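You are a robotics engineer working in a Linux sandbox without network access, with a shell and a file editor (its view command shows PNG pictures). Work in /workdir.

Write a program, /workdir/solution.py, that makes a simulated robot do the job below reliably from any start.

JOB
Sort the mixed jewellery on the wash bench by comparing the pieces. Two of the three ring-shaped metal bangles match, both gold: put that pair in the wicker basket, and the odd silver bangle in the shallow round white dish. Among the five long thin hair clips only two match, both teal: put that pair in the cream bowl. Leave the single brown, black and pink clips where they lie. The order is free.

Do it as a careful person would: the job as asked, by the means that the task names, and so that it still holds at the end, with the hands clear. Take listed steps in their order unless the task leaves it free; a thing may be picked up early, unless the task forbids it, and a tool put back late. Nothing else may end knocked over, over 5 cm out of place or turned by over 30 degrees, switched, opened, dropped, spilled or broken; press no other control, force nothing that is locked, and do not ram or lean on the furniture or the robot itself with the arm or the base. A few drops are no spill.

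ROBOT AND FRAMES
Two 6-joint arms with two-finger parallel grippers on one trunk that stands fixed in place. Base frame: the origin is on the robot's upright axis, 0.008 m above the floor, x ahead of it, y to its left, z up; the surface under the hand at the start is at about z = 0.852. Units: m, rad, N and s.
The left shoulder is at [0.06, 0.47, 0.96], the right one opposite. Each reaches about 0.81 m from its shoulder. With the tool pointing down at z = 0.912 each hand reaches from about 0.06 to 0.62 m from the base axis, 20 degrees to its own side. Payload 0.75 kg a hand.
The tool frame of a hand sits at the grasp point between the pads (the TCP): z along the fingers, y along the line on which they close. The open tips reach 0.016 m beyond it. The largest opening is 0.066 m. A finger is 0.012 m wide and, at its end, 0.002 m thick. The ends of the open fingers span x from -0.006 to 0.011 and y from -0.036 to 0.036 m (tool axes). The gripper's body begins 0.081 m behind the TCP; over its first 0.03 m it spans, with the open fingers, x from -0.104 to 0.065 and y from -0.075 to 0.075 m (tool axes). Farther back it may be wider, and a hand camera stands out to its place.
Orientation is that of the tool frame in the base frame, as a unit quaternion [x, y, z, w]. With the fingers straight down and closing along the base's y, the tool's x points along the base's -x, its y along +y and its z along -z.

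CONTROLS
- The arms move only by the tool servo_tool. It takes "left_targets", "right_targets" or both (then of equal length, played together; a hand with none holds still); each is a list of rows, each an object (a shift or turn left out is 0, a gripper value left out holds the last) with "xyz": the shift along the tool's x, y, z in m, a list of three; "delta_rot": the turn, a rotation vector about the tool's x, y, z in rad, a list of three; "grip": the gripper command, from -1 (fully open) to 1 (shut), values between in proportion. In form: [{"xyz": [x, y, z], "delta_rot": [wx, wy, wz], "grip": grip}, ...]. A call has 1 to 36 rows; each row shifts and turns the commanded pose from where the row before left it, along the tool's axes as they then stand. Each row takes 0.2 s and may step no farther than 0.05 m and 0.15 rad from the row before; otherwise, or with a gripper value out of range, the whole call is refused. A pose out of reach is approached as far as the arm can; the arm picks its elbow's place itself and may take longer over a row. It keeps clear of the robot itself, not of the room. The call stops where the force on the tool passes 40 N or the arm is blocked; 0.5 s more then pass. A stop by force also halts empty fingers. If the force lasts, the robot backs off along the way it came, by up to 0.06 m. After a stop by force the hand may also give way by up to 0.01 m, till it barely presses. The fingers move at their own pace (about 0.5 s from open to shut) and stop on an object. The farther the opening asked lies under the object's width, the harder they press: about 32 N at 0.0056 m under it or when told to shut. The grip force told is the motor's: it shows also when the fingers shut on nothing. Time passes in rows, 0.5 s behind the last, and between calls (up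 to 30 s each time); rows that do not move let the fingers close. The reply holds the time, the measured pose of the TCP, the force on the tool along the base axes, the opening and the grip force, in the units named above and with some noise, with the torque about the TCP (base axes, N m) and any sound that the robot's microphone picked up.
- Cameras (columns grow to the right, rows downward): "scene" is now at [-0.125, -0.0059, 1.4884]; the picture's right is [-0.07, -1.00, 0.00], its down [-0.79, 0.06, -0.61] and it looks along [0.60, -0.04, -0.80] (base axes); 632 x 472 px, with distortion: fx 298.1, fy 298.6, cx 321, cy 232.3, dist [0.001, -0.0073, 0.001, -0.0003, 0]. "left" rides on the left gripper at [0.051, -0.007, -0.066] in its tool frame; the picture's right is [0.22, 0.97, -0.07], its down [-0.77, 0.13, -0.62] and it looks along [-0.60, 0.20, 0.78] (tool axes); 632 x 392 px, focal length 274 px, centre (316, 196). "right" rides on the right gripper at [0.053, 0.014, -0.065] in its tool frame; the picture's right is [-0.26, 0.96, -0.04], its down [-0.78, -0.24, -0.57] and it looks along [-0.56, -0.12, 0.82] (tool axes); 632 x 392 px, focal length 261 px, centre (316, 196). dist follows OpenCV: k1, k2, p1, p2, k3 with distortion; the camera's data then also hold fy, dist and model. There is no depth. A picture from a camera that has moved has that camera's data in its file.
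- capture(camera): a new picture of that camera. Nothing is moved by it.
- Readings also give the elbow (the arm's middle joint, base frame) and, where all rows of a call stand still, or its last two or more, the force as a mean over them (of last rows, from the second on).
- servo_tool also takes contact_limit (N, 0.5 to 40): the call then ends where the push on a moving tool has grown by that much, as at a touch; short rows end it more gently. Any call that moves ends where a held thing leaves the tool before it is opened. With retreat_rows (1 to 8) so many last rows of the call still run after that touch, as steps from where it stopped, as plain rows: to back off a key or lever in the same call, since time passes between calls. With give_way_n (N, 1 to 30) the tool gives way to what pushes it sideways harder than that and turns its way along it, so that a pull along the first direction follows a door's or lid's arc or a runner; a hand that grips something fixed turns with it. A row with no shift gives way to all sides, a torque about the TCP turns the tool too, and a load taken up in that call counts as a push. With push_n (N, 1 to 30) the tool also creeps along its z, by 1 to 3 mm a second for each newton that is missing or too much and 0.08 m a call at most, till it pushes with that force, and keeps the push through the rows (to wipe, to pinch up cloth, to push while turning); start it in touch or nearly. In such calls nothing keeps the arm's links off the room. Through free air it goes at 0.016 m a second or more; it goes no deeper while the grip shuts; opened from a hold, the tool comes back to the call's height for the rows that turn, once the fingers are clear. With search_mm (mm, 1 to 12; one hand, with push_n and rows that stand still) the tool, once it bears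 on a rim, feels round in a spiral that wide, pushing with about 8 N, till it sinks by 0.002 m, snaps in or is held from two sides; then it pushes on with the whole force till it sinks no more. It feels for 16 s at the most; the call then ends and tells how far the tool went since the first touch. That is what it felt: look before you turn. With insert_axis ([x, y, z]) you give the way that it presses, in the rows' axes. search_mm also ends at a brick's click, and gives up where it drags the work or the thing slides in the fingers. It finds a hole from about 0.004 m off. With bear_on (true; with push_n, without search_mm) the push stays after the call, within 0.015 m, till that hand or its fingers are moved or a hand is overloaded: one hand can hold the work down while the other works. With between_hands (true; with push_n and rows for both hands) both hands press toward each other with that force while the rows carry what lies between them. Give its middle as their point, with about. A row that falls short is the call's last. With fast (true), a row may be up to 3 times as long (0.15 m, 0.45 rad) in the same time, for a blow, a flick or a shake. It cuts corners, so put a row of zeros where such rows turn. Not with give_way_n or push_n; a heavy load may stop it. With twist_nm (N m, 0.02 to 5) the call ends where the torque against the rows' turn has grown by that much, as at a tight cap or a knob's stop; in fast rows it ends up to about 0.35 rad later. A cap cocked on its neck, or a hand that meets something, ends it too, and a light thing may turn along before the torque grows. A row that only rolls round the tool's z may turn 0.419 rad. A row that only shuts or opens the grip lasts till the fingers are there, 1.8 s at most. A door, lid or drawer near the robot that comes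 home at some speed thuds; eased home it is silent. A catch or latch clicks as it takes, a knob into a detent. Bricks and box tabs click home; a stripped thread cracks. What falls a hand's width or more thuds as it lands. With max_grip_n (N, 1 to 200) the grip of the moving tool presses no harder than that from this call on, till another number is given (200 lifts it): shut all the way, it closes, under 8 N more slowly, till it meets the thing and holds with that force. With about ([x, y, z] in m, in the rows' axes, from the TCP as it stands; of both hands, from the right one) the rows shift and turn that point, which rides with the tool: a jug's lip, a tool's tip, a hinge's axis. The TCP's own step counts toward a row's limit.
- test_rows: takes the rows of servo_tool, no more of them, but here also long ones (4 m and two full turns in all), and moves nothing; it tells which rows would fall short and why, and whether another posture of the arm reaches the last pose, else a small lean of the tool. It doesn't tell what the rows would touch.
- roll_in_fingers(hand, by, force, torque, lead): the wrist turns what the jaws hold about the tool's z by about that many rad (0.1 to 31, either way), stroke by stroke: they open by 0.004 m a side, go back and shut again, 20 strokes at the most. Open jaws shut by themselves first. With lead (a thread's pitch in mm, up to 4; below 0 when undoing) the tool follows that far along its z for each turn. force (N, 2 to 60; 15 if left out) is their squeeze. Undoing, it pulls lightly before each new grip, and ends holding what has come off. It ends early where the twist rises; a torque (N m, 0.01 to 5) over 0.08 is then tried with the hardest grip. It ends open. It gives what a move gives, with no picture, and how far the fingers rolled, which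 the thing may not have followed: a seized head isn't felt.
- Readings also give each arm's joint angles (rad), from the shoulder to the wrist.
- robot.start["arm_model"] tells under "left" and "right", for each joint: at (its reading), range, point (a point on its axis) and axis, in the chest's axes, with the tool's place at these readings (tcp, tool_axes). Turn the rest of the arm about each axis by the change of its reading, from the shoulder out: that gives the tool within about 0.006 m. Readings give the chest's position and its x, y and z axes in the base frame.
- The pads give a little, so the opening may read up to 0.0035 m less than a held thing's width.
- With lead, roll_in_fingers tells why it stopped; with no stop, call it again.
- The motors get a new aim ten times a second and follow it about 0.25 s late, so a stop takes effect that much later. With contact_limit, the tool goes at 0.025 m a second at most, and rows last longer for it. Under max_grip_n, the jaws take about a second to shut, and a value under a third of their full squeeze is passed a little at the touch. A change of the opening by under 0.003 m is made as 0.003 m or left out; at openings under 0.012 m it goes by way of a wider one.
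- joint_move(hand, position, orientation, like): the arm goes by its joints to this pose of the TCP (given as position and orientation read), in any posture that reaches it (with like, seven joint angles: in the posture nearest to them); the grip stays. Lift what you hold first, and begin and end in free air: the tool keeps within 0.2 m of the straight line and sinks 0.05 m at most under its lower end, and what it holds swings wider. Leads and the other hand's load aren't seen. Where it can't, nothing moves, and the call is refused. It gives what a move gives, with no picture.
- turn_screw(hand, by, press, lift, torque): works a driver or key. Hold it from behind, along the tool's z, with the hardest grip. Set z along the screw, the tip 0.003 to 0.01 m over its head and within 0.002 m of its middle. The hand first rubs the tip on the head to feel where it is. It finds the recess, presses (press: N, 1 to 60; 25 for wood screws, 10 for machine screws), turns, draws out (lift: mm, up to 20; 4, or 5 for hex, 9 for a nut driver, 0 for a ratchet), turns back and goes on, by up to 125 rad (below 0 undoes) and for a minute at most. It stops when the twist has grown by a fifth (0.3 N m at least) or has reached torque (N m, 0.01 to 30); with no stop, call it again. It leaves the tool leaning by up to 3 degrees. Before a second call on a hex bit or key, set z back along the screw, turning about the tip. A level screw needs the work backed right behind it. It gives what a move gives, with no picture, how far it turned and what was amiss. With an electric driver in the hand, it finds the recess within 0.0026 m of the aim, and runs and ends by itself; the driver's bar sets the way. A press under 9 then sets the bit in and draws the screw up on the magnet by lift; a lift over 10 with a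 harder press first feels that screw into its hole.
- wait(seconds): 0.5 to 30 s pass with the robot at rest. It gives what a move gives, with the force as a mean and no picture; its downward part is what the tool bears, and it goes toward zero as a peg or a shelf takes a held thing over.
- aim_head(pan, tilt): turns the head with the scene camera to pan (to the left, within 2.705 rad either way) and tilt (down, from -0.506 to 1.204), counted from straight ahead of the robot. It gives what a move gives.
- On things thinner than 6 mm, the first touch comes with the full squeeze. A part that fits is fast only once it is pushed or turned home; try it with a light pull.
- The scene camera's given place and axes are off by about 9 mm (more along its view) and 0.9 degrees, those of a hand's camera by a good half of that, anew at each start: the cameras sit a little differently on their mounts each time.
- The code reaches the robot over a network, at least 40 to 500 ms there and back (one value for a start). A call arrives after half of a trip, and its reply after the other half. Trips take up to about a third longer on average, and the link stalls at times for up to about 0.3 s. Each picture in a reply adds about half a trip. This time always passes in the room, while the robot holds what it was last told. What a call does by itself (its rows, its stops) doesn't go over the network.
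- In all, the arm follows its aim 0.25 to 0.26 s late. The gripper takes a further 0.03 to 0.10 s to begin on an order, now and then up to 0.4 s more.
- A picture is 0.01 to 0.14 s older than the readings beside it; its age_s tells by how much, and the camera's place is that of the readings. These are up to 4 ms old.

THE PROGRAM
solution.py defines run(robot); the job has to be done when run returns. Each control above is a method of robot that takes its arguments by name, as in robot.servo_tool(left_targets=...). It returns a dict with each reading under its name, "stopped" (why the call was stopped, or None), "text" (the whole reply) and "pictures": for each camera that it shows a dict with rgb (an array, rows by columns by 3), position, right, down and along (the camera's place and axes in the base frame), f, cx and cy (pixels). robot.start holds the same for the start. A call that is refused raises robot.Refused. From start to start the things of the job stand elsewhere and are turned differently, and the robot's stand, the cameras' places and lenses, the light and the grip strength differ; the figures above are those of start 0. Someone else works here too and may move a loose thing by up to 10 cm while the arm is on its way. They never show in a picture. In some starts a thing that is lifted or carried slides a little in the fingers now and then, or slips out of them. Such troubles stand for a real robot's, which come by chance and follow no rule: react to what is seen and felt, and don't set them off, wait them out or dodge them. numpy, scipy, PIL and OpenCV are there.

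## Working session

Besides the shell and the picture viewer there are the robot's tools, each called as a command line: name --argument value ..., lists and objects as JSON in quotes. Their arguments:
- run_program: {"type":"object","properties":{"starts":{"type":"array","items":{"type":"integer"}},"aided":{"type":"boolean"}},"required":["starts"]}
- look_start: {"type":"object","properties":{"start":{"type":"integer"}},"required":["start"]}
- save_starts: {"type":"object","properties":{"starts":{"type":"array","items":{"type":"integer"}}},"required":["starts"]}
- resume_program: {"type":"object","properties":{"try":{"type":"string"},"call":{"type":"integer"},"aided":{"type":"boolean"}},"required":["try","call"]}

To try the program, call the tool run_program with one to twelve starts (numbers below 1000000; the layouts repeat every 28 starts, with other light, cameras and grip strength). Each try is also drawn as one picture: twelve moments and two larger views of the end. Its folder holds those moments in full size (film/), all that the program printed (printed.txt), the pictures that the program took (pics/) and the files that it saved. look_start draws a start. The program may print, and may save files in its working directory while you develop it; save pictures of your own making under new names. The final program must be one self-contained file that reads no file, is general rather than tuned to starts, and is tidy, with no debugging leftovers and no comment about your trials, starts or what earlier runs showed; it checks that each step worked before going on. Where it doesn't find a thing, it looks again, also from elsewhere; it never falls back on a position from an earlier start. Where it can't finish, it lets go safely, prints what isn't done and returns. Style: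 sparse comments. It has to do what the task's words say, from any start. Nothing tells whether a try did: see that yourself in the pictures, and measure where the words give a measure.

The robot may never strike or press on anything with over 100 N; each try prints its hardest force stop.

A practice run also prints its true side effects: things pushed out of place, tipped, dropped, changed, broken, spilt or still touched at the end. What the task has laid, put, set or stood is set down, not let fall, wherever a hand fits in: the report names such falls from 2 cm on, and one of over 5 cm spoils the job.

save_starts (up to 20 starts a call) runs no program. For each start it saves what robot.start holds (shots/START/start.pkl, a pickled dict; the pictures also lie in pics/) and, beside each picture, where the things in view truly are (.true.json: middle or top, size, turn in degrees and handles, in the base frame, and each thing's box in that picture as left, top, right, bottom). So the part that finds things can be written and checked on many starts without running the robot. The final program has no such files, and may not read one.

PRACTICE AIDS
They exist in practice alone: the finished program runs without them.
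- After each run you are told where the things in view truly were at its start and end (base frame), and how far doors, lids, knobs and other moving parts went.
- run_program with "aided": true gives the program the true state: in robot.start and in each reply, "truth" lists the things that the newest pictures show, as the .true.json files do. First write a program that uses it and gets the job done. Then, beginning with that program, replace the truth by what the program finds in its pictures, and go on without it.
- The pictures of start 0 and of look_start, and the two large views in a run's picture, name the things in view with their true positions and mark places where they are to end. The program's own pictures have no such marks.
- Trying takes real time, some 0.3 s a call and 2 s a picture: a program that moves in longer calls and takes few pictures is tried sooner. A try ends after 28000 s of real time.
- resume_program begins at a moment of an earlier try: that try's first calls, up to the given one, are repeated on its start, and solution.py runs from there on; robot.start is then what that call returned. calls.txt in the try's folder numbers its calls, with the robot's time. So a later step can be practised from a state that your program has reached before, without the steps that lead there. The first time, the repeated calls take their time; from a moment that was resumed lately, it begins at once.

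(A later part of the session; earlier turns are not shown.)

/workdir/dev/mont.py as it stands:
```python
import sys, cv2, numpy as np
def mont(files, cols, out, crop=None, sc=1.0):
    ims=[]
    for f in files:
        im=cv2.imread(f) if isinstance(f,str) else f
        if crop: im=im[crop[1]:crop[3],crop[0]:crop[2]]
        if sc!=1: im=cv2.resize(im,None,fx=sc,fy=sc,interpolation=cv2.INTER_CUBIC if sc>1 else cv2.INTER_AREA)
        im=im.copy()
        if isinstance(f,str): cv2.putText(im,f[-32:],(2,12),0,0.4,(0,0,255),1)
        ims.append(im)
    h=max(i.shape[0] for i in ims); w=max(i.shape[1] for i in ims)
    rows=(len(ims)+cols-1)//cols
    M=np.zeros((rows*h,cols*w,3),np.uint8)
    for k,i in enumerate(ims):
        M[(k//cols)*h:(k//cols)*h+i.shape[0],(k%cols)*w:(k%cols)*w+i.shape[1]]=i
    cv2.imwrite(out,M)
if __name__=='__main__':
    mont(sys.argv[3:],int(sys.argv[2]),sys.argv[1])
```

```bash
cd /workdir && awk '$1>=93 && $1<=147' runs/009_start1/dev.txt | cut -c1-200; awk '$1>=233 && $1<=252' runs/009_start1/dev.txt | cut -c1-200; cat runs/009_start1/printed.txt
```

```text
  93.2     . l 12 [0.2526 0.4498 1.0629] lag [ 2.7  0.  -4.8] F [7.7, -2.3, 0.1] 0.0655 elb 2.002 
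  93.2   pic 14 scene
  93.2 survey <bowl 0.382,-0.143,0.000 y0 k1.01 s0.92 t-0.00> <dish 0.619,0.033,0.000 y0 k1.00 s0.97 t-0.00> <basket 0.403,0.041,-0.000 y-9 k1.07 s0.60 t0.00> <silver 0.551,-0.117,0.000 y0 k1.00 s0.84
  93.2 grasp <teal 0.273,-0.299,0.000 y98 k1.00 s0.81 t0.03> right 0 0 0.032 0.9062 bowl
  98.3     . r 14 [ 0.2661 -0.2984  0.9545] lag [1.6 0.2 4.8] F [0.5, 1.7, 8.1] 0.032 elb 2.152 
  98.3   pic 15 right {clip 0.266,-0.292,-0.001 y-80 t0}
  98.3 spot <teal 0.266,-0.292,0.000 y103 k1.00 s0.58 t0.05>
  98.3 line_up [-0.007   0.0066  0.    ] [-0.0159  0.0069  0.8577]
 100.1     . r 4 [ 0.2586 -0.2898  0.8921] lag [1.2 2.1 6.4] F [2.3, 0.6, 6.2] 0.032 elb 2.29 
 101.0     . r 1 [ 0.256  -0.2914  0.8888] lag [-0.1  3.   3.1] F [3.4, 4.3, 5.4] 0.032 elb 2.3 
 101.9     . r 1 [ 0.257  -0.2927  0.889 ] lag [-0.3  2.5  3.3] F [1.3, 1.5, 3.2] 0.032 elb 2.3 
 101.9   pic 16 right {clip 0.273,-0.299,-0.001 y-80 t0}
 101.9 spot <teal 0.272,-0.295,0.000 y103 k1.00 s0.69 t0.04>
 101.9 line_up [-0.0078  0.0108  0.    ] [-0.0167  0.011   0.8577]
 103.1     . r 1 [ 0.256  -0.292   0.8875] lag [-1.  -0.9  1.8] F [-5.8, -6.3, 1.2] 0.032 elb 2.3 
 104.0     . r 1 [ 0.2548 -0.2892  0.8862] lag [-2.6 -2.   0.5] F [-9.0, -9.5, -1.0] 0.032 elb 2.295 
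 104.9     . r 1 [ 0.2564 -0.2876  0.8868] lag [-2.8 -1.7  1.1] F [-9.1, -9.5, -2.8] 0.032 elb 2.29 
 104.9   pic 17 right {clip 0.274,-0.303,-0.001 y-80 t0}
 104.9 spot <teal 0.274,-0.299,0.000 y102 k1.00 s0.65 t0.04>
 104.9 line_up [-0.0073  0.0113  0.    ] [-0.0162  0.0115  0.8577]
 106.1     . r 1 [ 0.2564 -0.2876  0.8868] lag [-2.8 -1.7  1.1] F [-8.7, -9.5, -2.0] 0.032 elb 2.29 
 107.0     . r 1 [ 0.2591 -0.2849  0.8827] lag [-0.1  1.   5. ] F [-1.3, -2.8, 4.7] 0.032 elb 2.29 
 107.9     . r 1 [ 0.259  -0.2853  0.8755] lag [1.  2.1 5.8] F [1.5, 2.1, 7.5] 0.032 elb 2.306 
 108.8     . r 1 [ 0.2582 -0.2859  0.8678] lag [1.4 2.9 6.1] F [2.2, 2.1, 7.6] 0.032 elb 2.321 
 109.8     . r 1 [ 0.2573 -0.287   0.862 ] lag [1.2 2.7 5.4] F [1.2, 3.1, 8.1] 0.032 elb 2.335 
 110.6     . r 1 [ 0.2578 -0.2866  0.8598] lag [1.7 3.1 5.7] F [3.0, 0.9, 8.0] 0.032 elb 2.337 
 111.5     . r 1 [ 0.2575 -0.2867  0.8578] lag [1.4 3.  6.2] F [0.6, 3.5, 7.5] 0.032 elb 2.34 
 112.4     . r 1 [ 0.2577 -0.2867  0.8573] lag [1.6 3.  8.2] F [-0.2, -1.3, 14.1] 0.0324 elb 2.342 
 113.3     . r 1 [ 0.2585 -0.2867  0.857 ] lag [ 2.3  3.  10.4] F [-0.3, -1.0, 23.8] 0.0328 elb 2.342 
 114.2     . r 1 [ 0.2584 -0.2867  0.8569] lag [2.2 3.  6.9] F [0.3, -0.7, 14.7] 0.0328 elb 2.342 
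 114.2 touch True [ 0.0013  0.0009 -0.0008]
 115.1     . r 3 [ 0.2549 -0.2865  0.8568] lag [-1.1  3.2  6.8] F [-0.5, -0.2, -0.6] 0.0175 elb 2.346 stopped in row 1 (right hand): the force on the tool passed its limit at 50 N (the readings are fr
 117.0     . r 6 [ 0.2517 -0.291   0.9499] lag [-2.3 -2.5 -8.9] F [-1.1, 1.0, -10.5] 0.0175 elb 2.159 
 120.8     . r 14 [ 0.2489 -0.4499  1.0619] lag [-0.6  0.1 -5.1] F [0.7, 1.4, -8.4] 0.0655 elb 2.004 
 120.8   pic 18 scene
 120.8 survey <bowl 0.382,-0.143,0.000 y0 k1.01 s0.92 t-0.00> <dish 0.618,0.033,0.000 y0 k1.02 s0.97 t-0.00> <basket 0.403,0.041,-0.000 y-9 k1.07 s0.61 t0.00> <silver 0.551,-0.118,0.000 y0 k1.00 s0.85
 120.8 grasp <teal 0.270,-0.300,0.000 y98 k1.00 s0.80 t0.03> right 0 0 0.032 0.9034 bowl
 125.8     . r 14 [ 0.2604 -0.299   0.9531] lag [-0.3  0.9  3.4] F [-0.4, -1.0, 5.2] 0.0316 elb 2.157 
 125.8   pic 19 right {clip 0.262,-0.292,-0.001 y-81 t0}
 125.8 spot <teal 0.263,-0.292,0.000 y101 k1.00 s0.61 t0.05>
 125.8 line_up [-0.007   0.0078  0.    ] [-0.0159  0.008   0.8577]
 127.6     . r 4 [ 0.2554 -0.2909  0.8901] lag [1.7 1.2 4.4] F [2.9, 0.8, 7.7] 0.0316 elb 2.29 
 128.6     . r 1 [ 0.2523 -0.2926  0.887 ] lag [0.4 0.9 1.3] F [5.0, 3.4, 4.9] 0.0316 elb 2.302 
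 128.6   pic 20 right {clip 0.269,-0.300,-0.001 y-81 t0}
 128.6 spot <teal 0.269,-0.296,0.000 y101 k1.00 s0.70 t0.04>
 128.6 line_up [-0.0072  0.0117  0.    ] [-0.0161  0.0119  0.8577]
 129.8     . r 1 [ 0.2511 -0.2913  0.8865] lag [-1.6 -1.8  0.8] F [-4.3, -6.0, 2.7] 0.0316 elb 2.302 
 130.7     . r 1 [ 0.2523 -0.2898  0.8851] lag [-2.7 -3.3 -0.6] F [-7.9, -10.2, -1.7] 0.0316 elb 2.295 
 131.6     . r 1 [ 0.2533 -0.2878  0.8858] lag [-3.  -2.9  0.1] F [-8.6, -9.9, -2.7] 0.0316 elb 2.288 
 131.6   pic 21 right {clip 0.269,-0.304,-0.001 y-81 t0}
 131.6 spot <teal 0.270,-0.301,0.000 y101 k1.00 s0.65 t0.04>
 131.6 line_up [-0.0069  0.011   0.    ] [-0.0158  0.0112  0.8577]
 132.8     . r 1 [ 0.2536 -0.2874  0.8855] lag [-2.6 -2.5 -0.2] F [-8.9, -10.4, -1.7] 0.0316 elb 2.286 
 133.7     . r 1 [ 0.257  -0.2843  0.8823] lag [0.5 1.4 4.6] F [1.7, 1.2, 7.3] 0.0316 elb 2.286 
 134.6     . r 1 [ 0.2572 -0.2841  0.8738] lag [0.7 1.6 4.1] F [1.6, 1.2, 7.6] 0.0316 elb 2.299 
 135.5     . r 1 [ 0.2551 -0.2862  0.8664] lag [0.6 1.5 4.7] F [2.9, 1.0, 7.5] 0.0316 elb 2.321 
 136.4     . r 1 [ 0.2541 -0.2875  0.8617] lag [0.4 1.8 3.7] F [0.0, 2.6, 7.2] 0.0316 elb 2.335 
 137.3     . r 1 [ 0.2539 -0.2881  0.859 ] lag [0.2 1.3 3.5] F [0.9, 2.9, 8.2] 0.0316 elb 2.339 
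 138.2     . r 1 [ 0.2542 -0.2882  0.8569] lag [0.5 1.2 3.9] F [2.2, 2.2, 8.4] 0.0316 elb 2.342 
 139.1     . r 1 [ 0.2546 -0.2882  0.8568] lag [0.9 1.1 6.3] F [1.0, 1.4, 20.7] 0.0324 elb 2.342 
 140.0     . r 1 [ 0.2546 -0.2882  0.8568] lag [0.9 1.1 4.4] F [-1.2, 0.3, 16.0] 0.0324 elb 2.342 
 140.0 touch True [ 0.0008  0.0008 -0.0009]
 141.1     . r 3 [ 0.2505 -0.2886  0.8568] lag [-3.   0.8  4.4] F [1.0, 0.6, 1.6] 0.0113 elb 2.347 stopped in row 1 (right hand): the force on the tool passed its limit at 46 N (the readings are from 
 142.9     . r 6 [ 0.2464 -0.2905  0.9508] lag [-4.2 -1.3 -8. ] F [0.6, 0.3, -10.4] 0.0121 elb 2.154 
 146.5     . r 14 [ 0.2492 -0.4482  1.0589] lag [-0.2  1.8 -8. ] F [1.5, 1.1, -10.3] 0.0655 elb 2.011 
 146.5   pic 22 scene
 146.5 survey <bowl 0.382,-0.143,0.000 y0 k1.01 s0.92 t-0.00> <dish 0.618,0.033,0.000 y0 k1.02 s0.97 t-0.00> <basket 0.403,0.041,-0.000 y-9 k1.07 s0.60 t0.00> <silver 0.551,-0.118,0.000 y0 k1.00 s0.85
 146.5 grasp <teal 0.464,-0.314,0.000 y79 k1.00 s0.72 t0.04> right -20 0 0.032 1.653 bowl
 233.0     . r 4 [ 0.246  -0.2803  0.8919] lag [0.5 1.4 6.2] F [2.3, 1.3, 7.9] 0.0316 elb 2.285 
 233.9     . r 1 [ 0.2455 -0.2809  0.8905] lag [0.4 2.3 4.8] F [2.9, 3.3, 5.7] 0.0316 elb 2.288 
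 233.9   pic 38 right {clip 0.260,-0.298,-0.001 y-81 t0}
 233.9 spot <teal 0.261,-0.294,0.000 y102 k1.00 s0.59 t0.03>
 233.9 line_up [-0.0034  0.0038  0.    ] [-0.0146  0.0108  0.8577]
 235.1     . r 1 [ 0.2455 -0.2809  0.8905] lag [0.4 2.3 4.8] F [2.5, 3.1, 5.7] 0.0316 elb 2.288 
 236.0     . r 1 [ 0.245  -0.2804  0.883 ] lag [0.3 0.9 5.3] F [2.3, 1.0, 8.3] 0.0316 elb 2.302 
 236.9     . r 1 [ 0.245  -0.2793  0.8749] lag [0.4 0.3 5.2] F [3.3, 0.5, 7.8] 0.0316 elb 2.314 
 237.9     . r 1 [ 0.2449 -0.278   0.8669] lag [0.4 0.6 5.2] F [2.5, 1.0, 7.9] 0.0316 elb 2.325 
 238.7     . r 1 [ 0.2448 -0.2779  0.8622] lag [0.3 0.7 4.7] F [3.0, 1.0, 7.8] 0.0316 elb 2.332 
 239.7     . r 1 [ 0.2439 -0.2772  0.8593] lag [-0.6  1.4  4.3] F [1.9, 1.2, 8.4] 0.0316 elb 2.335 
 240.6     . r 1 [ 0.2444 -0.277   0.857 ] lag [-0.1  1.6  4.5] F [1.7, 1.7, 7.9] 0.0316 elb 2.339 
 241.4     . r 1 [ 0.2444 -0.2771  0.8562] lag [-0.1  1.5  6.2] F [2.6, 0.9, 13.2] 0.0312 elb 2.34 
 242.3     . r 1 [ 0.245  -0.277   0.8561] lag [0.4 1.6 8.6] F [0.6, -0.7, 25.3] 0.0304 elb 2.34 
 243.2     . r 1 [ 0.2447 -0.2771  0.8561] lag [0.2 1.5 5.3] F [-0.9, -1.5, 13.6] 0.0308 elb 2.34 
 243.2 touch True [-0.0001  0.0006 -0.0016]
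 249.3     . r 3 [ 0.2444 -0.277   0.8562] lag [-0.1  1.6  5.4] F [1.4, 0.7, 13.4] 0.0257 elb 2.34 
 249.3 shut 0.0257
 250.8     . r 3 [ 0.2442 -0.2769  0.8562] lag [-0.4  1.7  5.4] F [-1.2, -0.6, 8.1] 0.0316 elb 2.34 
A move ended early: stopped in row 1 (right hand): the force on the tool passed its limit at 50 N (the readings are from after the stop); the commanded pose is now the measured one
A move ended early: stopped in row 1 (right hand): the force on the tool passed its limit at 46 N (the readings are from after the stop); the commanded pose is now the measured one
Not done: 1 teal clip not seen in the bowl.
```

```bash
cd /workdir && python3 dev/rl.py 9:1 14 15 16 17 38 28; ls runs/009_start1 runs/009_start1/film
```

```text
runs/009_start1:
calls.txt
dev.txt
film
film.png
log.pkl
moves.pkl
pics
printed.txt
solution.py

runs/009_start1/film:
00_0s.png
01_21s.png
02_51s.png
03_68s.png
04_93s.png
05_117s.png
06_155s.png
07_181s.png
08_224s.png
09_256s.png
10_326s.png
11_357s.png
```

View /workdir/dev/m0.png

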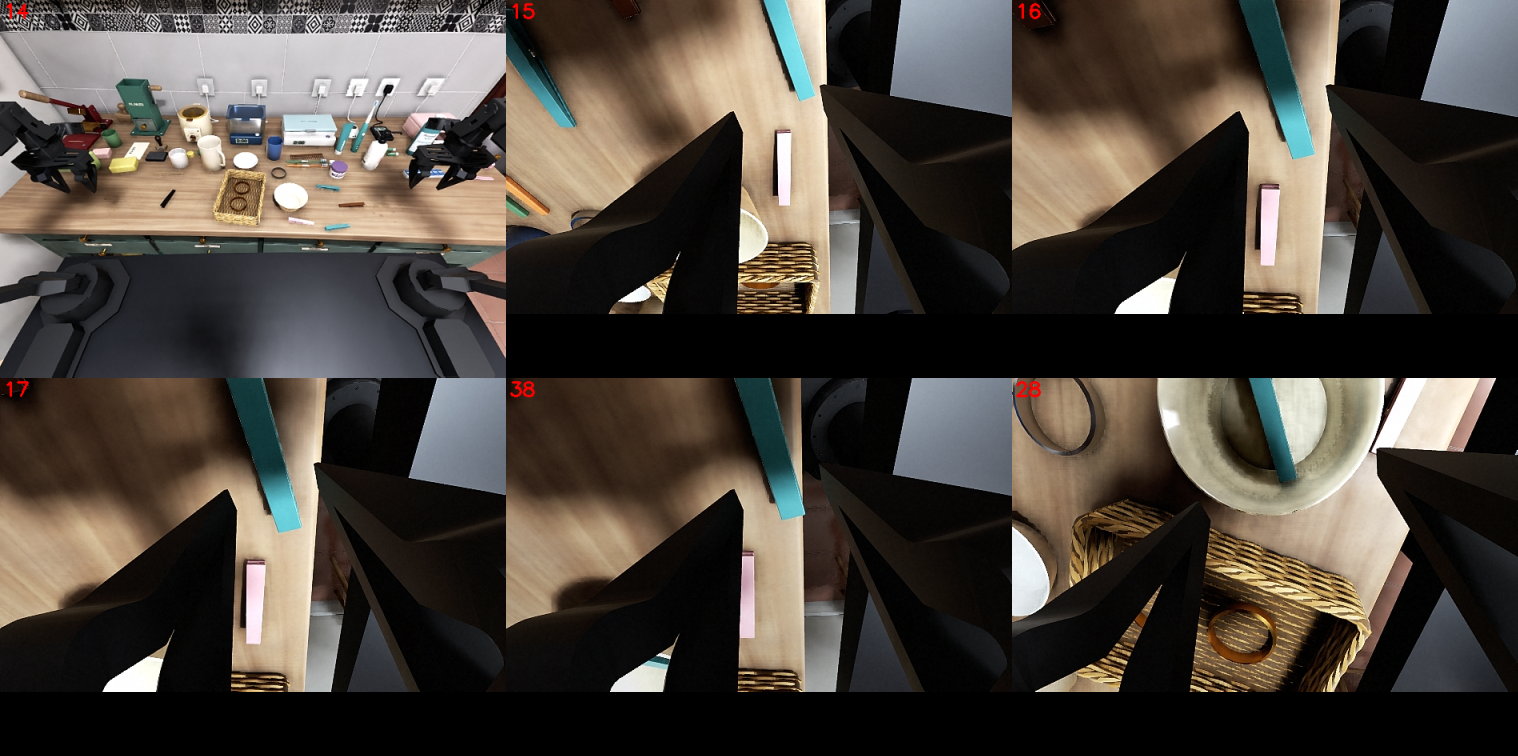

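```bash
cd /workdir && grep -v '    \.' runs/009_start17/dev.txt | grep -v 'scene$\|line_up' | cut -c1-230; cat runs/009_start17/printed.txt
```

```text
   3.4   pic 0 left
   3.4 calibrate left [-0.005   0.0028  0.0034] 0.727
   7.3   pic 1 right
   7.3 calibrate right [-0.0027 -0.0053 -0.0017] 0.8699
   7.3 survey <bowl 0.425,-0.130,0.000 y0 k0.89 s0.96 t-0.13> <dish 0.593,0.063,0.000 y0 k0.98 s0.98 t-0.08> <basket 0.381,0.127,-0.000 y-3 k1.03 s0.56 t0.00> <gold 0.346,0.294,0.000 y0 k1.00 s0.89 t-0.50> <gold 0.483,0.290,0.000 
   7.3 grasp <gold 0.346,0.294,0.000 y0 k1.00 s0.89 t-0.50> left 0 0 0.026 0.07307 basket
  13.0   pic 3 left {ngle 0.353,0.285,0.001 y-68 t0}
  13.0 spot <gold 0.358,0.288,-0.001 y0 k1.00 s0.86 t-0.46>
  16.8   pic 4 left {ngle 0.341,0.291,0.002 y-68 t0}
  16.8 spot <gold 0.344,0.291,-0.001 y0 k1.00 s0.81 t-0.97>
  24.6 touch True [0.0003 0.0013 0.0031]
  26.1 shut 0.0059
  28.0 release 0.07288 [-0.0412  0.0025  0.008 ] [0. 0.]
  30.3 ncc basket 0.991 0.6216
  33.9 ncc basket 0.9957 0.4134
  42.7 set True [ 0.0001 -0.0009 -0.0034] 0.0046
  47.8   pic 7 left {ngle 0.343,0.127,0.006 y-99 t0}
  47.8 spot <gold 0.348,0.125,0.001 y0 k1.00 s0.75 t-0.82>
  47.8 confirm <gold 0.348,0.125,0.001 y0 k1.00 s0.75 t-0.82>
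  51.2 survey <bowl 0.425,-0.130,0.000 y0 k0.89 s0.96 t-0.12> <dish 0.594,0.063,0.000 y0 k0.98 s0.98 t-0.08> <basket 0.377,0.128,-0.000 y-4 k1.05 s0.56 t0.00> <gold 0.483,0.290,0.000 y0 k1.00 s0.83 t-0.48> <silver 0.550,-0.101,0.0
  51.2 grasp <gold 0.483,0.290,0.000 y0 k1.00 s0.83 t-0.48> left 10 0 0.026 0.3708 basket
  55.4   pic 9 left {ngle 0.481,0.288,-0.000 y-89 t0}
  55.4 spot <gold 0.484,0.289,-0.001 y0 k1.00 s0.86 t-0.46>
  58.2   pic 10 left {ngle 0.480,0.290,0.000 y-89 t0}
  58.2 spot <gold 0.482,0.288,0.000 y0 k1.00 s0.77 t-0.73>
  66.9 touch True [-0.0002 -0.001  -0.0003]
  68.4 shut 0.0046
  70.3 release 0.2615 [0.0427 0.0086 0.008 ] [-10.   0.]
  72.5 ncc basket 0.99 0.7644
  77.2 ncc basket 0.979 0.6196
  85.8 set True [ 0.0016 -0.0011 -0.0024] 0.0038
  90.8   pic 13 left {ngle 0.416,0.142,0.006 y-51 t0} {ngle 0.342,0.130,0.006 y-99 t0}
  90.8 spot <gold 0.421,0.140,0.007 y0 k1.00 s0.74 t-0.24>
  90.8 confirm <gold 0.421,0.140,0.007 y0 k1.00 s0.74 t-0.24>
  93.9 survey <bowl 0.424,-0.130,0.000 y0 k0.89 s0.96 t-0.13> <dish 0.593,0.063,0.000 y0 k0.98 s0.98 t-0.08> <basket 0.376,0.130,-0.000 y-4 k1.04 s0.56 t0.00> <silver 0.551,-0.101,0.000 y0 k1.00 s0.78 t-0.10> <teal 0.358,-0.347,0.
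  93.9 grasp <teal 0.358,-0.347,0.000 y114 k1.00 s0.64 t-0.06> right 0 0 0.032 2.295 bowl
  98.2   pic 15 right {clip 0.351,-0.346,0.000 y113 t0}
  98.2 spot <teal 0.347,-0.335,0.000 y111 k1.00 s0.52 t-0.12>
  98.2 ncc teal 0.9725 0.9682
  98.2 grasp <teal 0.358,-0.347,0.000 y111 k1.00 s0.64 t-0.06> right 0 0 0.032 2.31 bowl
 105.1   pic 17 right
 105.1 spot <teal 0.360,-0.346,0.000 y111 k1.00 s0.58 t-0.11>
 107.9   pic 18 right {clip 0.360,-0.358,0.000 y113 t0}
 107.9 spot <teal 0.357,-0.353,0.000 y110 k1.00 s0.55 t-0.17>
 111.1   pic 19 right {clip 0.360,-0.352,0.000 y113 t0}
 111.1 spot <teal 0.359,-0.347,0.000 y110 k1.00 s0.64 t-0.16>
 119.6 touch True [0.0023 0.0004 0.0007]
 121.1 shut 0.0105
 123.1 release 2.112 [0.    0.    0.036] [0. 0.]
 126.9 ncc bowl 0.9763 0.8279
 126.9   pic 21 right {clip 0.426,-0.136,0.126 y0 t6} {bowl 0.431,-0.135,-0.000 y80 t0}
 126.9 rim [-0.002   0.0045  0.006 ] 0.6621
 129.1 ncc bowl 0.9874 0.5219
 135.0 set False [ 0.0007  0.0006 -0.0007] 0.0105
 140.0   pic 23 right {clip 0.428,-0.135,0.004 y5 t74} {bowl 0.432,-0.137,-0.003 y80 t0}
 140.0 confirm <teal 0.491,-0.199,0.026 y25 k1.00 s0.42 t-0.16>
 143.1 survey <bowl 0.421,-0.129,0.000 y0 k0.91 s0.93 t-0.15> <dish 0.593,0.063,0.000 y0 k0.98 s0.98 t-0.08> <basket 0.381,0.130,-0.000 y-4 k1.03 s0.55 t0.00> <silver 0.550,-0.100,0.000 y0 k1.00 s0.77 t-0.10>
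 143.1 grasp <silver 0.550,-0.100,0.000 y0 k1.00 s0.77 t-0.10> right 47 -8 0.026 7.865 dish
 148.6   pic 25 right {clip 0.426,-0.131,0.007 y5 t74} {ngle 0.550,-0.104,-0.000 y-26 t0} {bowl 0.430,-0.133,-0.000 y80 t0}
 148.6 spot <silver 0.543,-0.109,-0.015 y0 k1.00 s0.70 t0.06>
 153.2   pic 26 right {ngle 0.557,-0.094,0.012 y-26 t0}
 153.2 spot <silver 0.558,-0.106,0.001 y0 k1.00 s0.63 t0.11> <silver 0.581,-0.126,-0.009 y0 k1.00 s0.51 t-0.02>
 155.5   pic 27 right {ngle 0.550,-0.092,0.008 y-26 t0}
 155.5 spot <silver 0.552,-0.101,-0.002 y0 k1.00 s0.55 t0.13>
 165.0 touch True [0.0014 0.0023 0.0038]
 166.5 shut 0.0042
 168.4 release 5.766 [0.     0.     0.0183] [-51.945  16.   ]
 171.5 ncc dish 0.9782 0.607
 171.5   pic 29 right {ngle 0.543,0.017,0.053 y24 t15} {dish 0.596,0.064,0.000 y-74 t0}
 171.5 rim [ 0.003  -0.0165  0.013 ] 0.4919
 183.2 set True [ 0.0033 -0.001   0.0022] 0.0038
 188.4   pic 31 right {ngle 0.590,0.070,0.005 y30 t0} {dish 0.594,0.069,0.000 y-68 t0}
 188.4 spot <silver 0.592,0.057,0.017 y0 k1.00 s0.61 t-0.02>
 188.4 confirm <silver 0.592,0.057,0.017 y0 k1.00 s0.61 t-0.02>
 192.6 survey <bowl 0.415,-0.129,0.000 y0 k0.90 s0.94 t-0.13> <dish 0.589,0.066,0.000 y0 k0.99 s0.96 t-0.09> <basket 0.373,0.131,-0.000 y-3 k1.04 s0.56 t0.00>
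 196.9   pic 33 right {clip 0.419,-0.131,0.005 y9 t75} {bowl 0.423,-0.133,0.000 y84 t0}
 196.9 search [ 0.4152 -0.1293  0.    ] <teal 0.525,-0.205,0.000 y20 k1.00 s0.71 t-0.14>
 196.9 grasp <teal 0.525,-0.205,0.000 y20 k1.00 s0.71 t-0.14> right 20 -24 0.032 12.54 bowl
 201.2   pic 34 right {clip 0.534,-0.215,0.000 y19 t0} {clip 0.420,-0.128,0.005 y9 t75} {bowl 0.424,-0.130,0.000 y84 t0}
 201.2 spot
 204.3 survey <bowl 0.415,-0.130,0.000 y0 k0.91 s0.94 t-0.13> <dish 0.589,0.067,0.000 y0 k0.99 s0.96 t-0.09> <basket 0.373,0.130,-0.000 y-3 k1.04 s0.55 t0.00>
 208.4   pic 36 right {clip 0.419,-0.131,0.005 y9 t75} {bowl 0.423,-0.133,0.000 y84 t0}
 208.4 search [ 0.4152 -0.13    0.    ] <teal 0.524,-0.206,0.000 y19 k1.00 s0.71 t-0.14>
 208.4 grasp <teal 0.524,-0.206,0.000 y19 k1.00 s0.71 t-0.14> right 20 -24 0.032 12.5 bowl
 212.6   pic 37 right {clip 0.534,-0.215,0.000 y19 t0} {clip 0.420,-0.128,0.005 y9 t75} {bowl 0.424,-0.130,0.000 y84 t0}
 212.6 spot
 215.6 survey <bowl 0.415,-0.129,0.000 y0 k0.90 s0.94 t-0.13> <dish 0.589,0.066,0.000 y0 k0.99 s0.96 t-0.09> <basket 0.373,0.131,-0.000 y-3 k1.04 s0.55 t0.00>
 219.7   pic 39 right {clip 0.419,-0.131,0.005 y9 t75} {bowl 0.423,-0.133,0.000 y84 t0}
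 219.7 search [ 0.4152 -0.1293  0.    ] <teal 0.524,-0.205,0.000 y20 k1.00 s0.73 t-0.15>
 219.7 grasp <teal 0.524,-0.205,0.000 y20 k1.00 s0.73 t-0.15> right 20 -24 0.032 15.38 bowl
 224.3   pic 40 right {clip 0.534,-0.215,0.000 y19 t0} {clip 0.420,-0.128,0.005 y9 t75} {bowl 0.424,-0.130,0.000 y84 t0}
 224.3 spot
 227.5 survey <bowl 0.415,-0.129,0.000 y0 k0.90 s0.94 t-0.13> <dish 0.589,0.067,0.000 y0 k0.99 s0.96 t-0.09> <basket 0.376,0.130,-0.000 y-4 k1.03 s0.55 t0.00>
 231.6   pic 42 right {clip 0.419,-0.131,0.005 y9 t75} {bowl 0.423,-0.133,0.000 y84 t0}
 231.6 search [ 0.4152 -0.1293  0.    ] <teal 0.524,-0.206,0.000 y20 k1.00 s0.72 t-0.15>
 231.6 grasp <teal 0.524,-0.206,0.000 y20 k1.00 s0.72 t-0.15> right 20 -24 0.032 12.48 bowl
 236.0   pic 43 right {clip 0.534,-0.215,0.000 y19 t0} {clip 0.420,-0.128,0.005 y9 t75} {bowl 0.424,-0.130,0.000 y84 t0}
 236.0 spot
 239.1 survey <bowl 0.415,-0.129,0.000 y0 k0.90 s0.94 t-0.13> <dish 0.589,0.067,0.000 y0 k0.99 s0.96 t-0.09> <basket 0.374,0.130,-0.000 y-3 k1.04 s0.55 t0.00>
 243.2   pic 45 right {clip 0.419,-0.131,0.005 y9 t75} {bowl 0.423,-0.133,0.000 y84 t0}
 243.2 search [ 0.4152 -0.1293  0.    ] <teal 0.525,-0.206,0.000 y19 k1.00 s0.71 t-0.14>
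 246.3   pic 46 right {clip 0.532,-0.216,0.000 y19 t0} {clip 0.418,-0.129,0.005 y9 t75} {bowl 0.422,-0.131,0.000 y84 t0}
 246.3 search [ 0.5252 -0.1293  0.    ] <teal 0.529,-0.204,0.000 y19 k1.00 s0.55 t-0.13>
 253.5   pic 47 left {ngle 0.418,0.143,0.006 y-51 t0} {ngle 0.344,0.131,0.006 y-99 t0}
 253.5 search [0.374 0.13  0.   ] <silver 0.425,0.145,-0.004 y0 k1.00 s0.71 t0.05> <gold 0.352,0.136,-0.004 y0 k1.00 s0.71 t-0.73>
 256.6   pic 48 left {ngle 0.417,0.145,0.006 y-51 t0}
 256.6 search [0.484 0.13  0.   ] <gold 0.420,0.150,-0.000 y0 k1.00 s0.78 t-0.25>
 259.2   pic 49 left {ngle 0.590,0.070,0.005 y30 t0} {dish 0.594,0.069,0.000 y-68 t0}
 259.2 search [0.5893 0.0667 0.    ] <silver 0.588,0.078,0.010 y0 k1.00 s0.84 t-0.01>
 270.6   pic 50 left {ngle 0.589,0.072,0.005 y30 t0} {dish 0.593,0.071,0.000 y-68 t0}
 270.6 search [0.6993 0.0667 0.    ] <silver 0.593,0.064,-0.006 y0 k1.00 s0.89 t-0.10>
 279.6   pic 51 right
 279.6 search [ 0.3  -0.45  0.  ]
 282.5   pic 52 right
 282.5 search [ 0.3  -0.25  0.  ]
 287.7   pic 53 left
 287.7 search [0.3  0.25 0.  ] <gold 0.427,0.140,-0.002 y0 k1.00 s0.73 t-0.32>
 290.6   pic 54 left
 290.6 search [0.3  0.45 0.  ]
 295.0   pic 55 right
 295.0 search [ 0.47 -0.45  0.  ]
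 298.6   pic 56 right {clip 0.535,-0.216,0.000 y19 t0} {clip 0.481,-0.314,0.000 y-154 t0}
 298.6 search [ 0.47 -0.25  0.  ] <teal 0.536,-0.202,0.000 y19 k1.00 s0.71 t-0.12>
 304.9   pic 57 left
 304.9 search [0.47 0.25 0.  ]
 307.9   pic 58 left {clip 0.445,0.423,0.000 y30 t0}
 307.9 search [0.47 0.45 0.  ]
Not done: 2 teal clip not seen in the bowl.
```

```bash
cd /workdir && grep -v '    \.' runs/009_start15/dev.txt | grep -v 'scene$\|line_up\| survey' | cut -c1-200 | head -75; cat runs/009_start15/printed.txt
```

```text
   3.7   pic 0 left
   3.7 calibrate left [ 0.0072  0.0007 -0.0053] 0.6655
   8.0   pic 1 right
   8.0 calibrate right [-0.0022 -0.0015  0.0075] 0.8546
   8.0 grasp <gold 0.330,0.268,0.000 y0 k1.00 s0.88 t-0.51> left 0 0 0.026 0.3641 basket
  13.7   pic 3 left {ngle 0.320,0.267,-0.004 y101 t0} {clip 0.334,0.327,-0.004 y-18 t0}
  13.7 spot <gold 0.325,0.267,-0.005 y0 k1.00 s0.88 t-0.13>
  16.6   pic 4 left {ngle 0.325,0.267,0.001 y101 t0} {clip 0.339,0.327,0.001 y-18 t0}
  16.6 spot <gold 0.330,0.265,0.001 y0 k1.00 s0.76 t-0.48>
  25.1 touch True [ 0.0016 -0.0002  0.0007]
  26.6 shut 0.0036
  28.5 release 0.1309 [ 0.0392 -0.0039  0.008 ] [0. 0.]
  30.8 ncc basket 0.9775 0.8464
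  33.5 ncc basket 0.9855 0.6368
  43.1 set True [ 0.0002 -0.0005 -0.0021] 0.0036
  48.2   pic 7 left {ngle 0.443,0.113,0.005 y72 t0}
  48.2 spot <silver 0.445,0.111,0.003 y0 k1.00 s0.71 t0.14>
  48.2 confirm <silver 0.445,0.111,0.003 y0 k1.00 s0.71 t0.14>
  52.0 grasp <gold 0.478,0.306,0.000 y0 k1.00 s0.83 t-0.40> left 0 0 0.026 0.1509 basket
  56.2   pic 9 left {ngle 0.470,0.307,-0.001 y-84 t0}
  56.2 spot <gold 0.472,0.307,-0.003 y0 k1.00 s0.88 t-0.17>
  58.2   pic 10 left {ngle 0.476,0.306,0.002 y-84 t0}
  58.2 spot <gold 0.479,0.304,0.001 y0 k1.00 s0.77 t-0.37>
  66.8 touch True [0.0013 0.0008 0.0012]
  68.3 shut 0.0036
  70.2 release 0.1218 [0.0403 0.0081 0.008 ] [0. 0.]
  72.5 ncc basket 0.9678 0.8645
  75.2 ncc basket 0.9879 0.6473
  80.0 set True [ 0.0002 -0.0008  0.0099] 0.0036
  85.2   pic 13 left {ngle 0.442,0.127,0.018 y-94 t0} {ngle 0.448,0.116,0.006 y71 t0}
  85.2 spot <silver 0.446,0.126,0.014 y0 k1.00 s0.81 t0.00>
  85.2 confirm <silver 0.446,0.126,0.014 y0 k1.00 s0.81 t0.00>
  88.5 grasp <teal 0.529,-0.285,0.000 y131 k1.00 s0.74 t-0.08> right 10 0 0.032 1.285 bowl
  93.3   pic 15 right {clip 0.520,-0.278,-0.000 y129 t0}
  93.3 spot <teal 0.534,-0.286,0.000 y127 k1.00 s0.74 t-0.07>
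  96.0   pic 16 right {clip 0.515,-0.277,-0.000 y129 t0} {clip 0.545,-0.384,-0.000 y-90 t0}
  96.0 spot <teal 0.527,-0.286,0.000 y126 k1.00 s0.69 t-0.07>
 105.6 touch True [ 0.0008 -0.0012 -0.    ]
 107.1 shut 0.0112
 109.0 release 0.8273 [0.    0.    0.028] [-10.   0.]
 112.7 ncc bowl 0.9825 0.8327
 112.7   pic 18 right {clip 0.565,-0.111,-0.000 y-68 t0} {clip 0.446,-0.124,0.118 y-134 t6} {clip 0.367,-0.089,-0.000 y-69 t0} {bowl 0.463,-0.089,-0.000 y-67 t0}
 112.7 rim [ 0.0035  0.008  -0.006 ] 0.7521
 115.9 ncc bowl 0.987 0.4201
 121.8 set False [-0.0009  0.0012 -0.0008] 0.0112
 126.7   pic 20 right {clip 0.563,-0.115,0.003 y-68 t0} {clip 0.461,-0.102,0.008 y-136 t20} {clip 0.365,-0.093,0.003 y-69 t0} {bowl 0.461,-0.093,0.003 y-67 t0}
 126.7 confirm <teal 0.469,-0.096,0.026 y44 k1.00 s0.56 t-0.10>
 129.9 grasp <silver 0.604,-0.034,0.000 y0 k1.00 s0.69 t0.01> left 41 8 0.026 8.302 dish
 135.9   pic 22 left {ngle 0.591,-0.030,-0.000 y-80 t0} {dish 0.620,0.071,-0.000 y-67 t0}
 135.9 spot <silver 0.593,-0.038,-0.008 y0 k1.00 s0.81 t0.13>
 139.8   pic 23 left {clip 0.578,-0.107,0.007 y-68 t0} {clip 0.476,-0.094,0.012 y-136 t20} {ngle 0.602,-0.026,0.007 y-80 t0} {bowl 0.476,-0.085,0.007 y-67 t0}
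 139.8 spot <silver 0.603,-0.033,0.005 y0 k1.00 s0.64 t0.10> <silver 0.626,-0.048,-0.004 y0 k1.00 s0.52 t-0.02>
 148.6 touch True [ 0.0023 -0.0008 -0.0002]
 150.1 shut 0.0036
 152.0 release 2.714 [0.     0.     0.0172] [-39.0977 -16.    ]
 154.8 ncc dish 0.9797 0.7939
 154.8   pic 25 left {ngle 0.605,0.118,0.072 y-61 t20} {dish 0.626,0.074,-0.000 y-67 t0}
 154.8 rim [ 0.001  -0.001  -0.0095] 0.785
 161.8 set True [-0.0024  0.0001  0.0139] 0.0036
 166.8   pic 27 left {ngle 0.623,0.071,0.009 y-62 t0} {dish 0.625,0.074,0.004 y-67 t0}
 166.8 spot <silver 0.623,0.067,0.006 y0 k1.00 s0.67 t-0.06> <silver 0.614,0.091,0.019 y0 k1.00 s0.58 t0.01>
 166.8 confirm <silver 0.623,0.067,0.006 y0 k1.00 s0.67 t-0.06>
 175.3   pic 29 left {ngle 0.441,0.129,0.018 y-94 t0} {ngle 0.446,0.117,0.006 y71 t0}
 175.3 search [0.4016 0.1059 0.    ] <silver 0.446,0.130,0.019 y0 k1.00 s0.77 t0.21>
 178.4   pic 30 left {ngle 0.444,0.129,0.018 y-94 t0} {ngle 0.449,0.117,0.006 y71 t0}
 178.4 search [0.5116 0.1059 0.    ] <gold 0.448,0.137,0.011 y0 k1.00 s0.75 t-0.22>
 185.9   pic 31 right {clip 0.466,-0.098,0.005 y-136 t20} {clip 0.370,-0.089,-0.000 y-69 t0} {bowl 0.466,-0.089,-0.000 y-67 t0}
 185.9 search [ 0.4638 -0.094   0.    ] <teal 0.470,-0.102,0.026 y41 k1.00 s0.68 t-0.09> <teal 0.574,-0.116,0.000 y110 k1.00 s0.59 t-0.08> <teal 0.561,-0.120,0.026 y110 k1.00 s0.55 t-0.08>
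 185.9 grasp <teal 0.574,-0.116,0.000 y110 k1.00 s0.59 t-0.08> right -20 16 0.032 12.43 bowl
 190.5   pic 32 right {clip 0.571,-0.111,-0.000 y-68 t0}
 190.5 spot <teal 0.573,-0.113,0.000 y110 k1.00 s0.71 t-0.07>
 193.2   pic 33 right
 193.2 spot <teal 0.571,-0.110,0.000 y111 k1.00 s0.69 t-0.07>
 195.4   pic 34 right {clip 0.473,-0.102,0.005 y-136 t20} {bowl 0.473,-0.093,-0.000 y-67 t0}
 195.4 spot <teal 0.573,-0.111,0.000 y111 k1.00 s0.72 t-0.07>
Not done: 1 gold bangle not seen in the basket.
```

```bash
cd /workdir && python3 dev/rl.py 9:17 14 23 33 34 21 31 && cp dev/m0.png dev/m1.png && python3 dev/rl.py 9:15 8 7 13 20 27 31; grep survey runs/009_start15/dev.txt | cut -c1-400; cat dev/rl.py
```

```text
   8.0 survey <bowl 0.468,-0.094,0.000 y0 k1.03 s0.96 t-0.34> <dish 0.627,0.069,0.000 y0 k1.04 s0.99 t-0.18> <basket 0.407,0.111,-0.000 y-5 k0.98 s0.64 t0.00> <gold 0.330,0.268,0.000 y0 k1.00 s0.88 t-0.51> <gold 0.478,0.306,0.000 y0 k1.00 s0.82 t-0.40> <silver 0.604,-0.034,0.000 y0 k1.00 s0.70 t-0.00> <teal 0.529,-0.285,0.000 y131 k1.00 s0.74 t-0.08>
  52.0 survey <bowl 0.468,-0.094,0.000 y0 k1.03 s0.96 t-0.34> <dish 0.627,0.069,0.000 y0 k1.04 s0.99 t-0.18> <basket 0.407,0.112,-0.000 y-5 k0.98 s0.63 t0.00> <gold 0.478,0.306,0.000 y0 k1.00 s0.83 t-0.40> <silver 0.604,-0.034,0.000 y0 k1.00 s0.70 t0.01> <teal 0.528,-0.284,0.000 y130 k1.00 s0.74 t-0.08>
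  88.5 survey <bowl 0.468,-0.094,0.000 y0 k1.03 s0.96 t-0.34> <dish 0.627,0.069,0.000 y0 k1.04 s0.99 t-0.18> <basket 0.407,0.112,-0.000 y-5 k0.98 s0.63 t0.00> <silver 0.604,-0.034,0.000 y0 k1.00 s0.69 t0.01> <teal 0.529,-0.285,0.000 y131 k1.00 s0.74 t-0.08>
 129.9 survey <bowl 0.464,-0.094,0.000 y0 k1.04 s0.87 t-0.29> <dish 0.627,0.069,0.000 y0 k1.04 s0.99 t-0.18> <basket 0.407,0.112,-0.000 y-5 k0.98 s0.64 t0.00> <silver 0.604,-0.034,0.000 y0 k1.00 s0.69 t0.01>
 171.0 survey <bowl 0.464,-0.094,0.000 y0 k1.04 s0.87 t-0.28> <dish 0.640,0.072,0.000 y0 k0.92 s0.74 t-0.19> <basket 0.402,0.106,-0.000 y-6 k1.02 s0.65 t0.00>
 242.1 survey <bowl 0.470,-0.099,0.000 y0 k1.04 s0.88 t-0.25> <dish 0.624,0.068,0.000 y0 k1.05 s0.98 t-0.22> <basket 0.405,0.113,-0.000 y-6 k0.98 s0.63 t0.00> <teal 0.561,-0.120,0.026 y110 k1.00 s0.55 t-0.08>
 252.3 survey <bowl 0.470,-0.099,0.000 y0 k1.04 s0.88 t-0.25> <dish 0.624,0.068,0.000 y0 k1.05 s0.98 t-0.22> <basket 0.402,0.106,-0.000 y-6 k1.02 s0.65 t0.00>
import sys,glob,pickle,json; sys.path[:0]=['dev']
from mont import *
from sol import *; import sol
def rundir(n): return glob.glob('runs/%03d_start%s'%(int(str(n).split(':')[0]),(str(n).split(':')+['*'])[1]))[0]
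_C={}
def entries(n):
    if n not in _C:
        d=rundir(n); L=pickle.load(open(d+'/log.pkl','rb'))
        F=sorted(glob.glob(d+'/pics/*.png')); F=F[len(F)-len(L):]
        for e,f in zip(L,F): e['file']=f; assert e['cam'] in f
        _C[n]=L
    return _C[n]
def getview(e):
    pic=dict(e['pic'],rgb=cv2.imread(e['file'])[...,::-1].copy())
    if e['cam']=='scene': return View(pic,-UP*.86),pic
    v=View(pic,e['axes']@e['shift']-e['origin'])
    tcp=np.array(pic['position'])-e['axes']@e['campos']
    v.hide([tcp-e['origin']+((FINGER+[0,e['opening']/2,0])*[1,s,1])@e['axes'].T for s in (1,-1)],4)
    v.tcp=tcp-e['origin']
    return v,pic
def draw(im,v,t,col=(0,0,255)):
    for p in v.project(outline(t)): cv2.circle(im,(int(p[0]),int(p[1])),1,col,-1)
if __name__=='__main__':
    L=entries(sys.argv[1]); ims=[]
    for k in sys.argv[2:]:
        im=cv2.imread(L[int(k)]['file']); cv2.putText(im,k,(4,22),0,.8,(0,0,255),2); ims.append(im)
    mont(ims,2 if len(ims)<5 else 3,'dev/m0.png',sc=1 if len(ims)<5 else .8)
```

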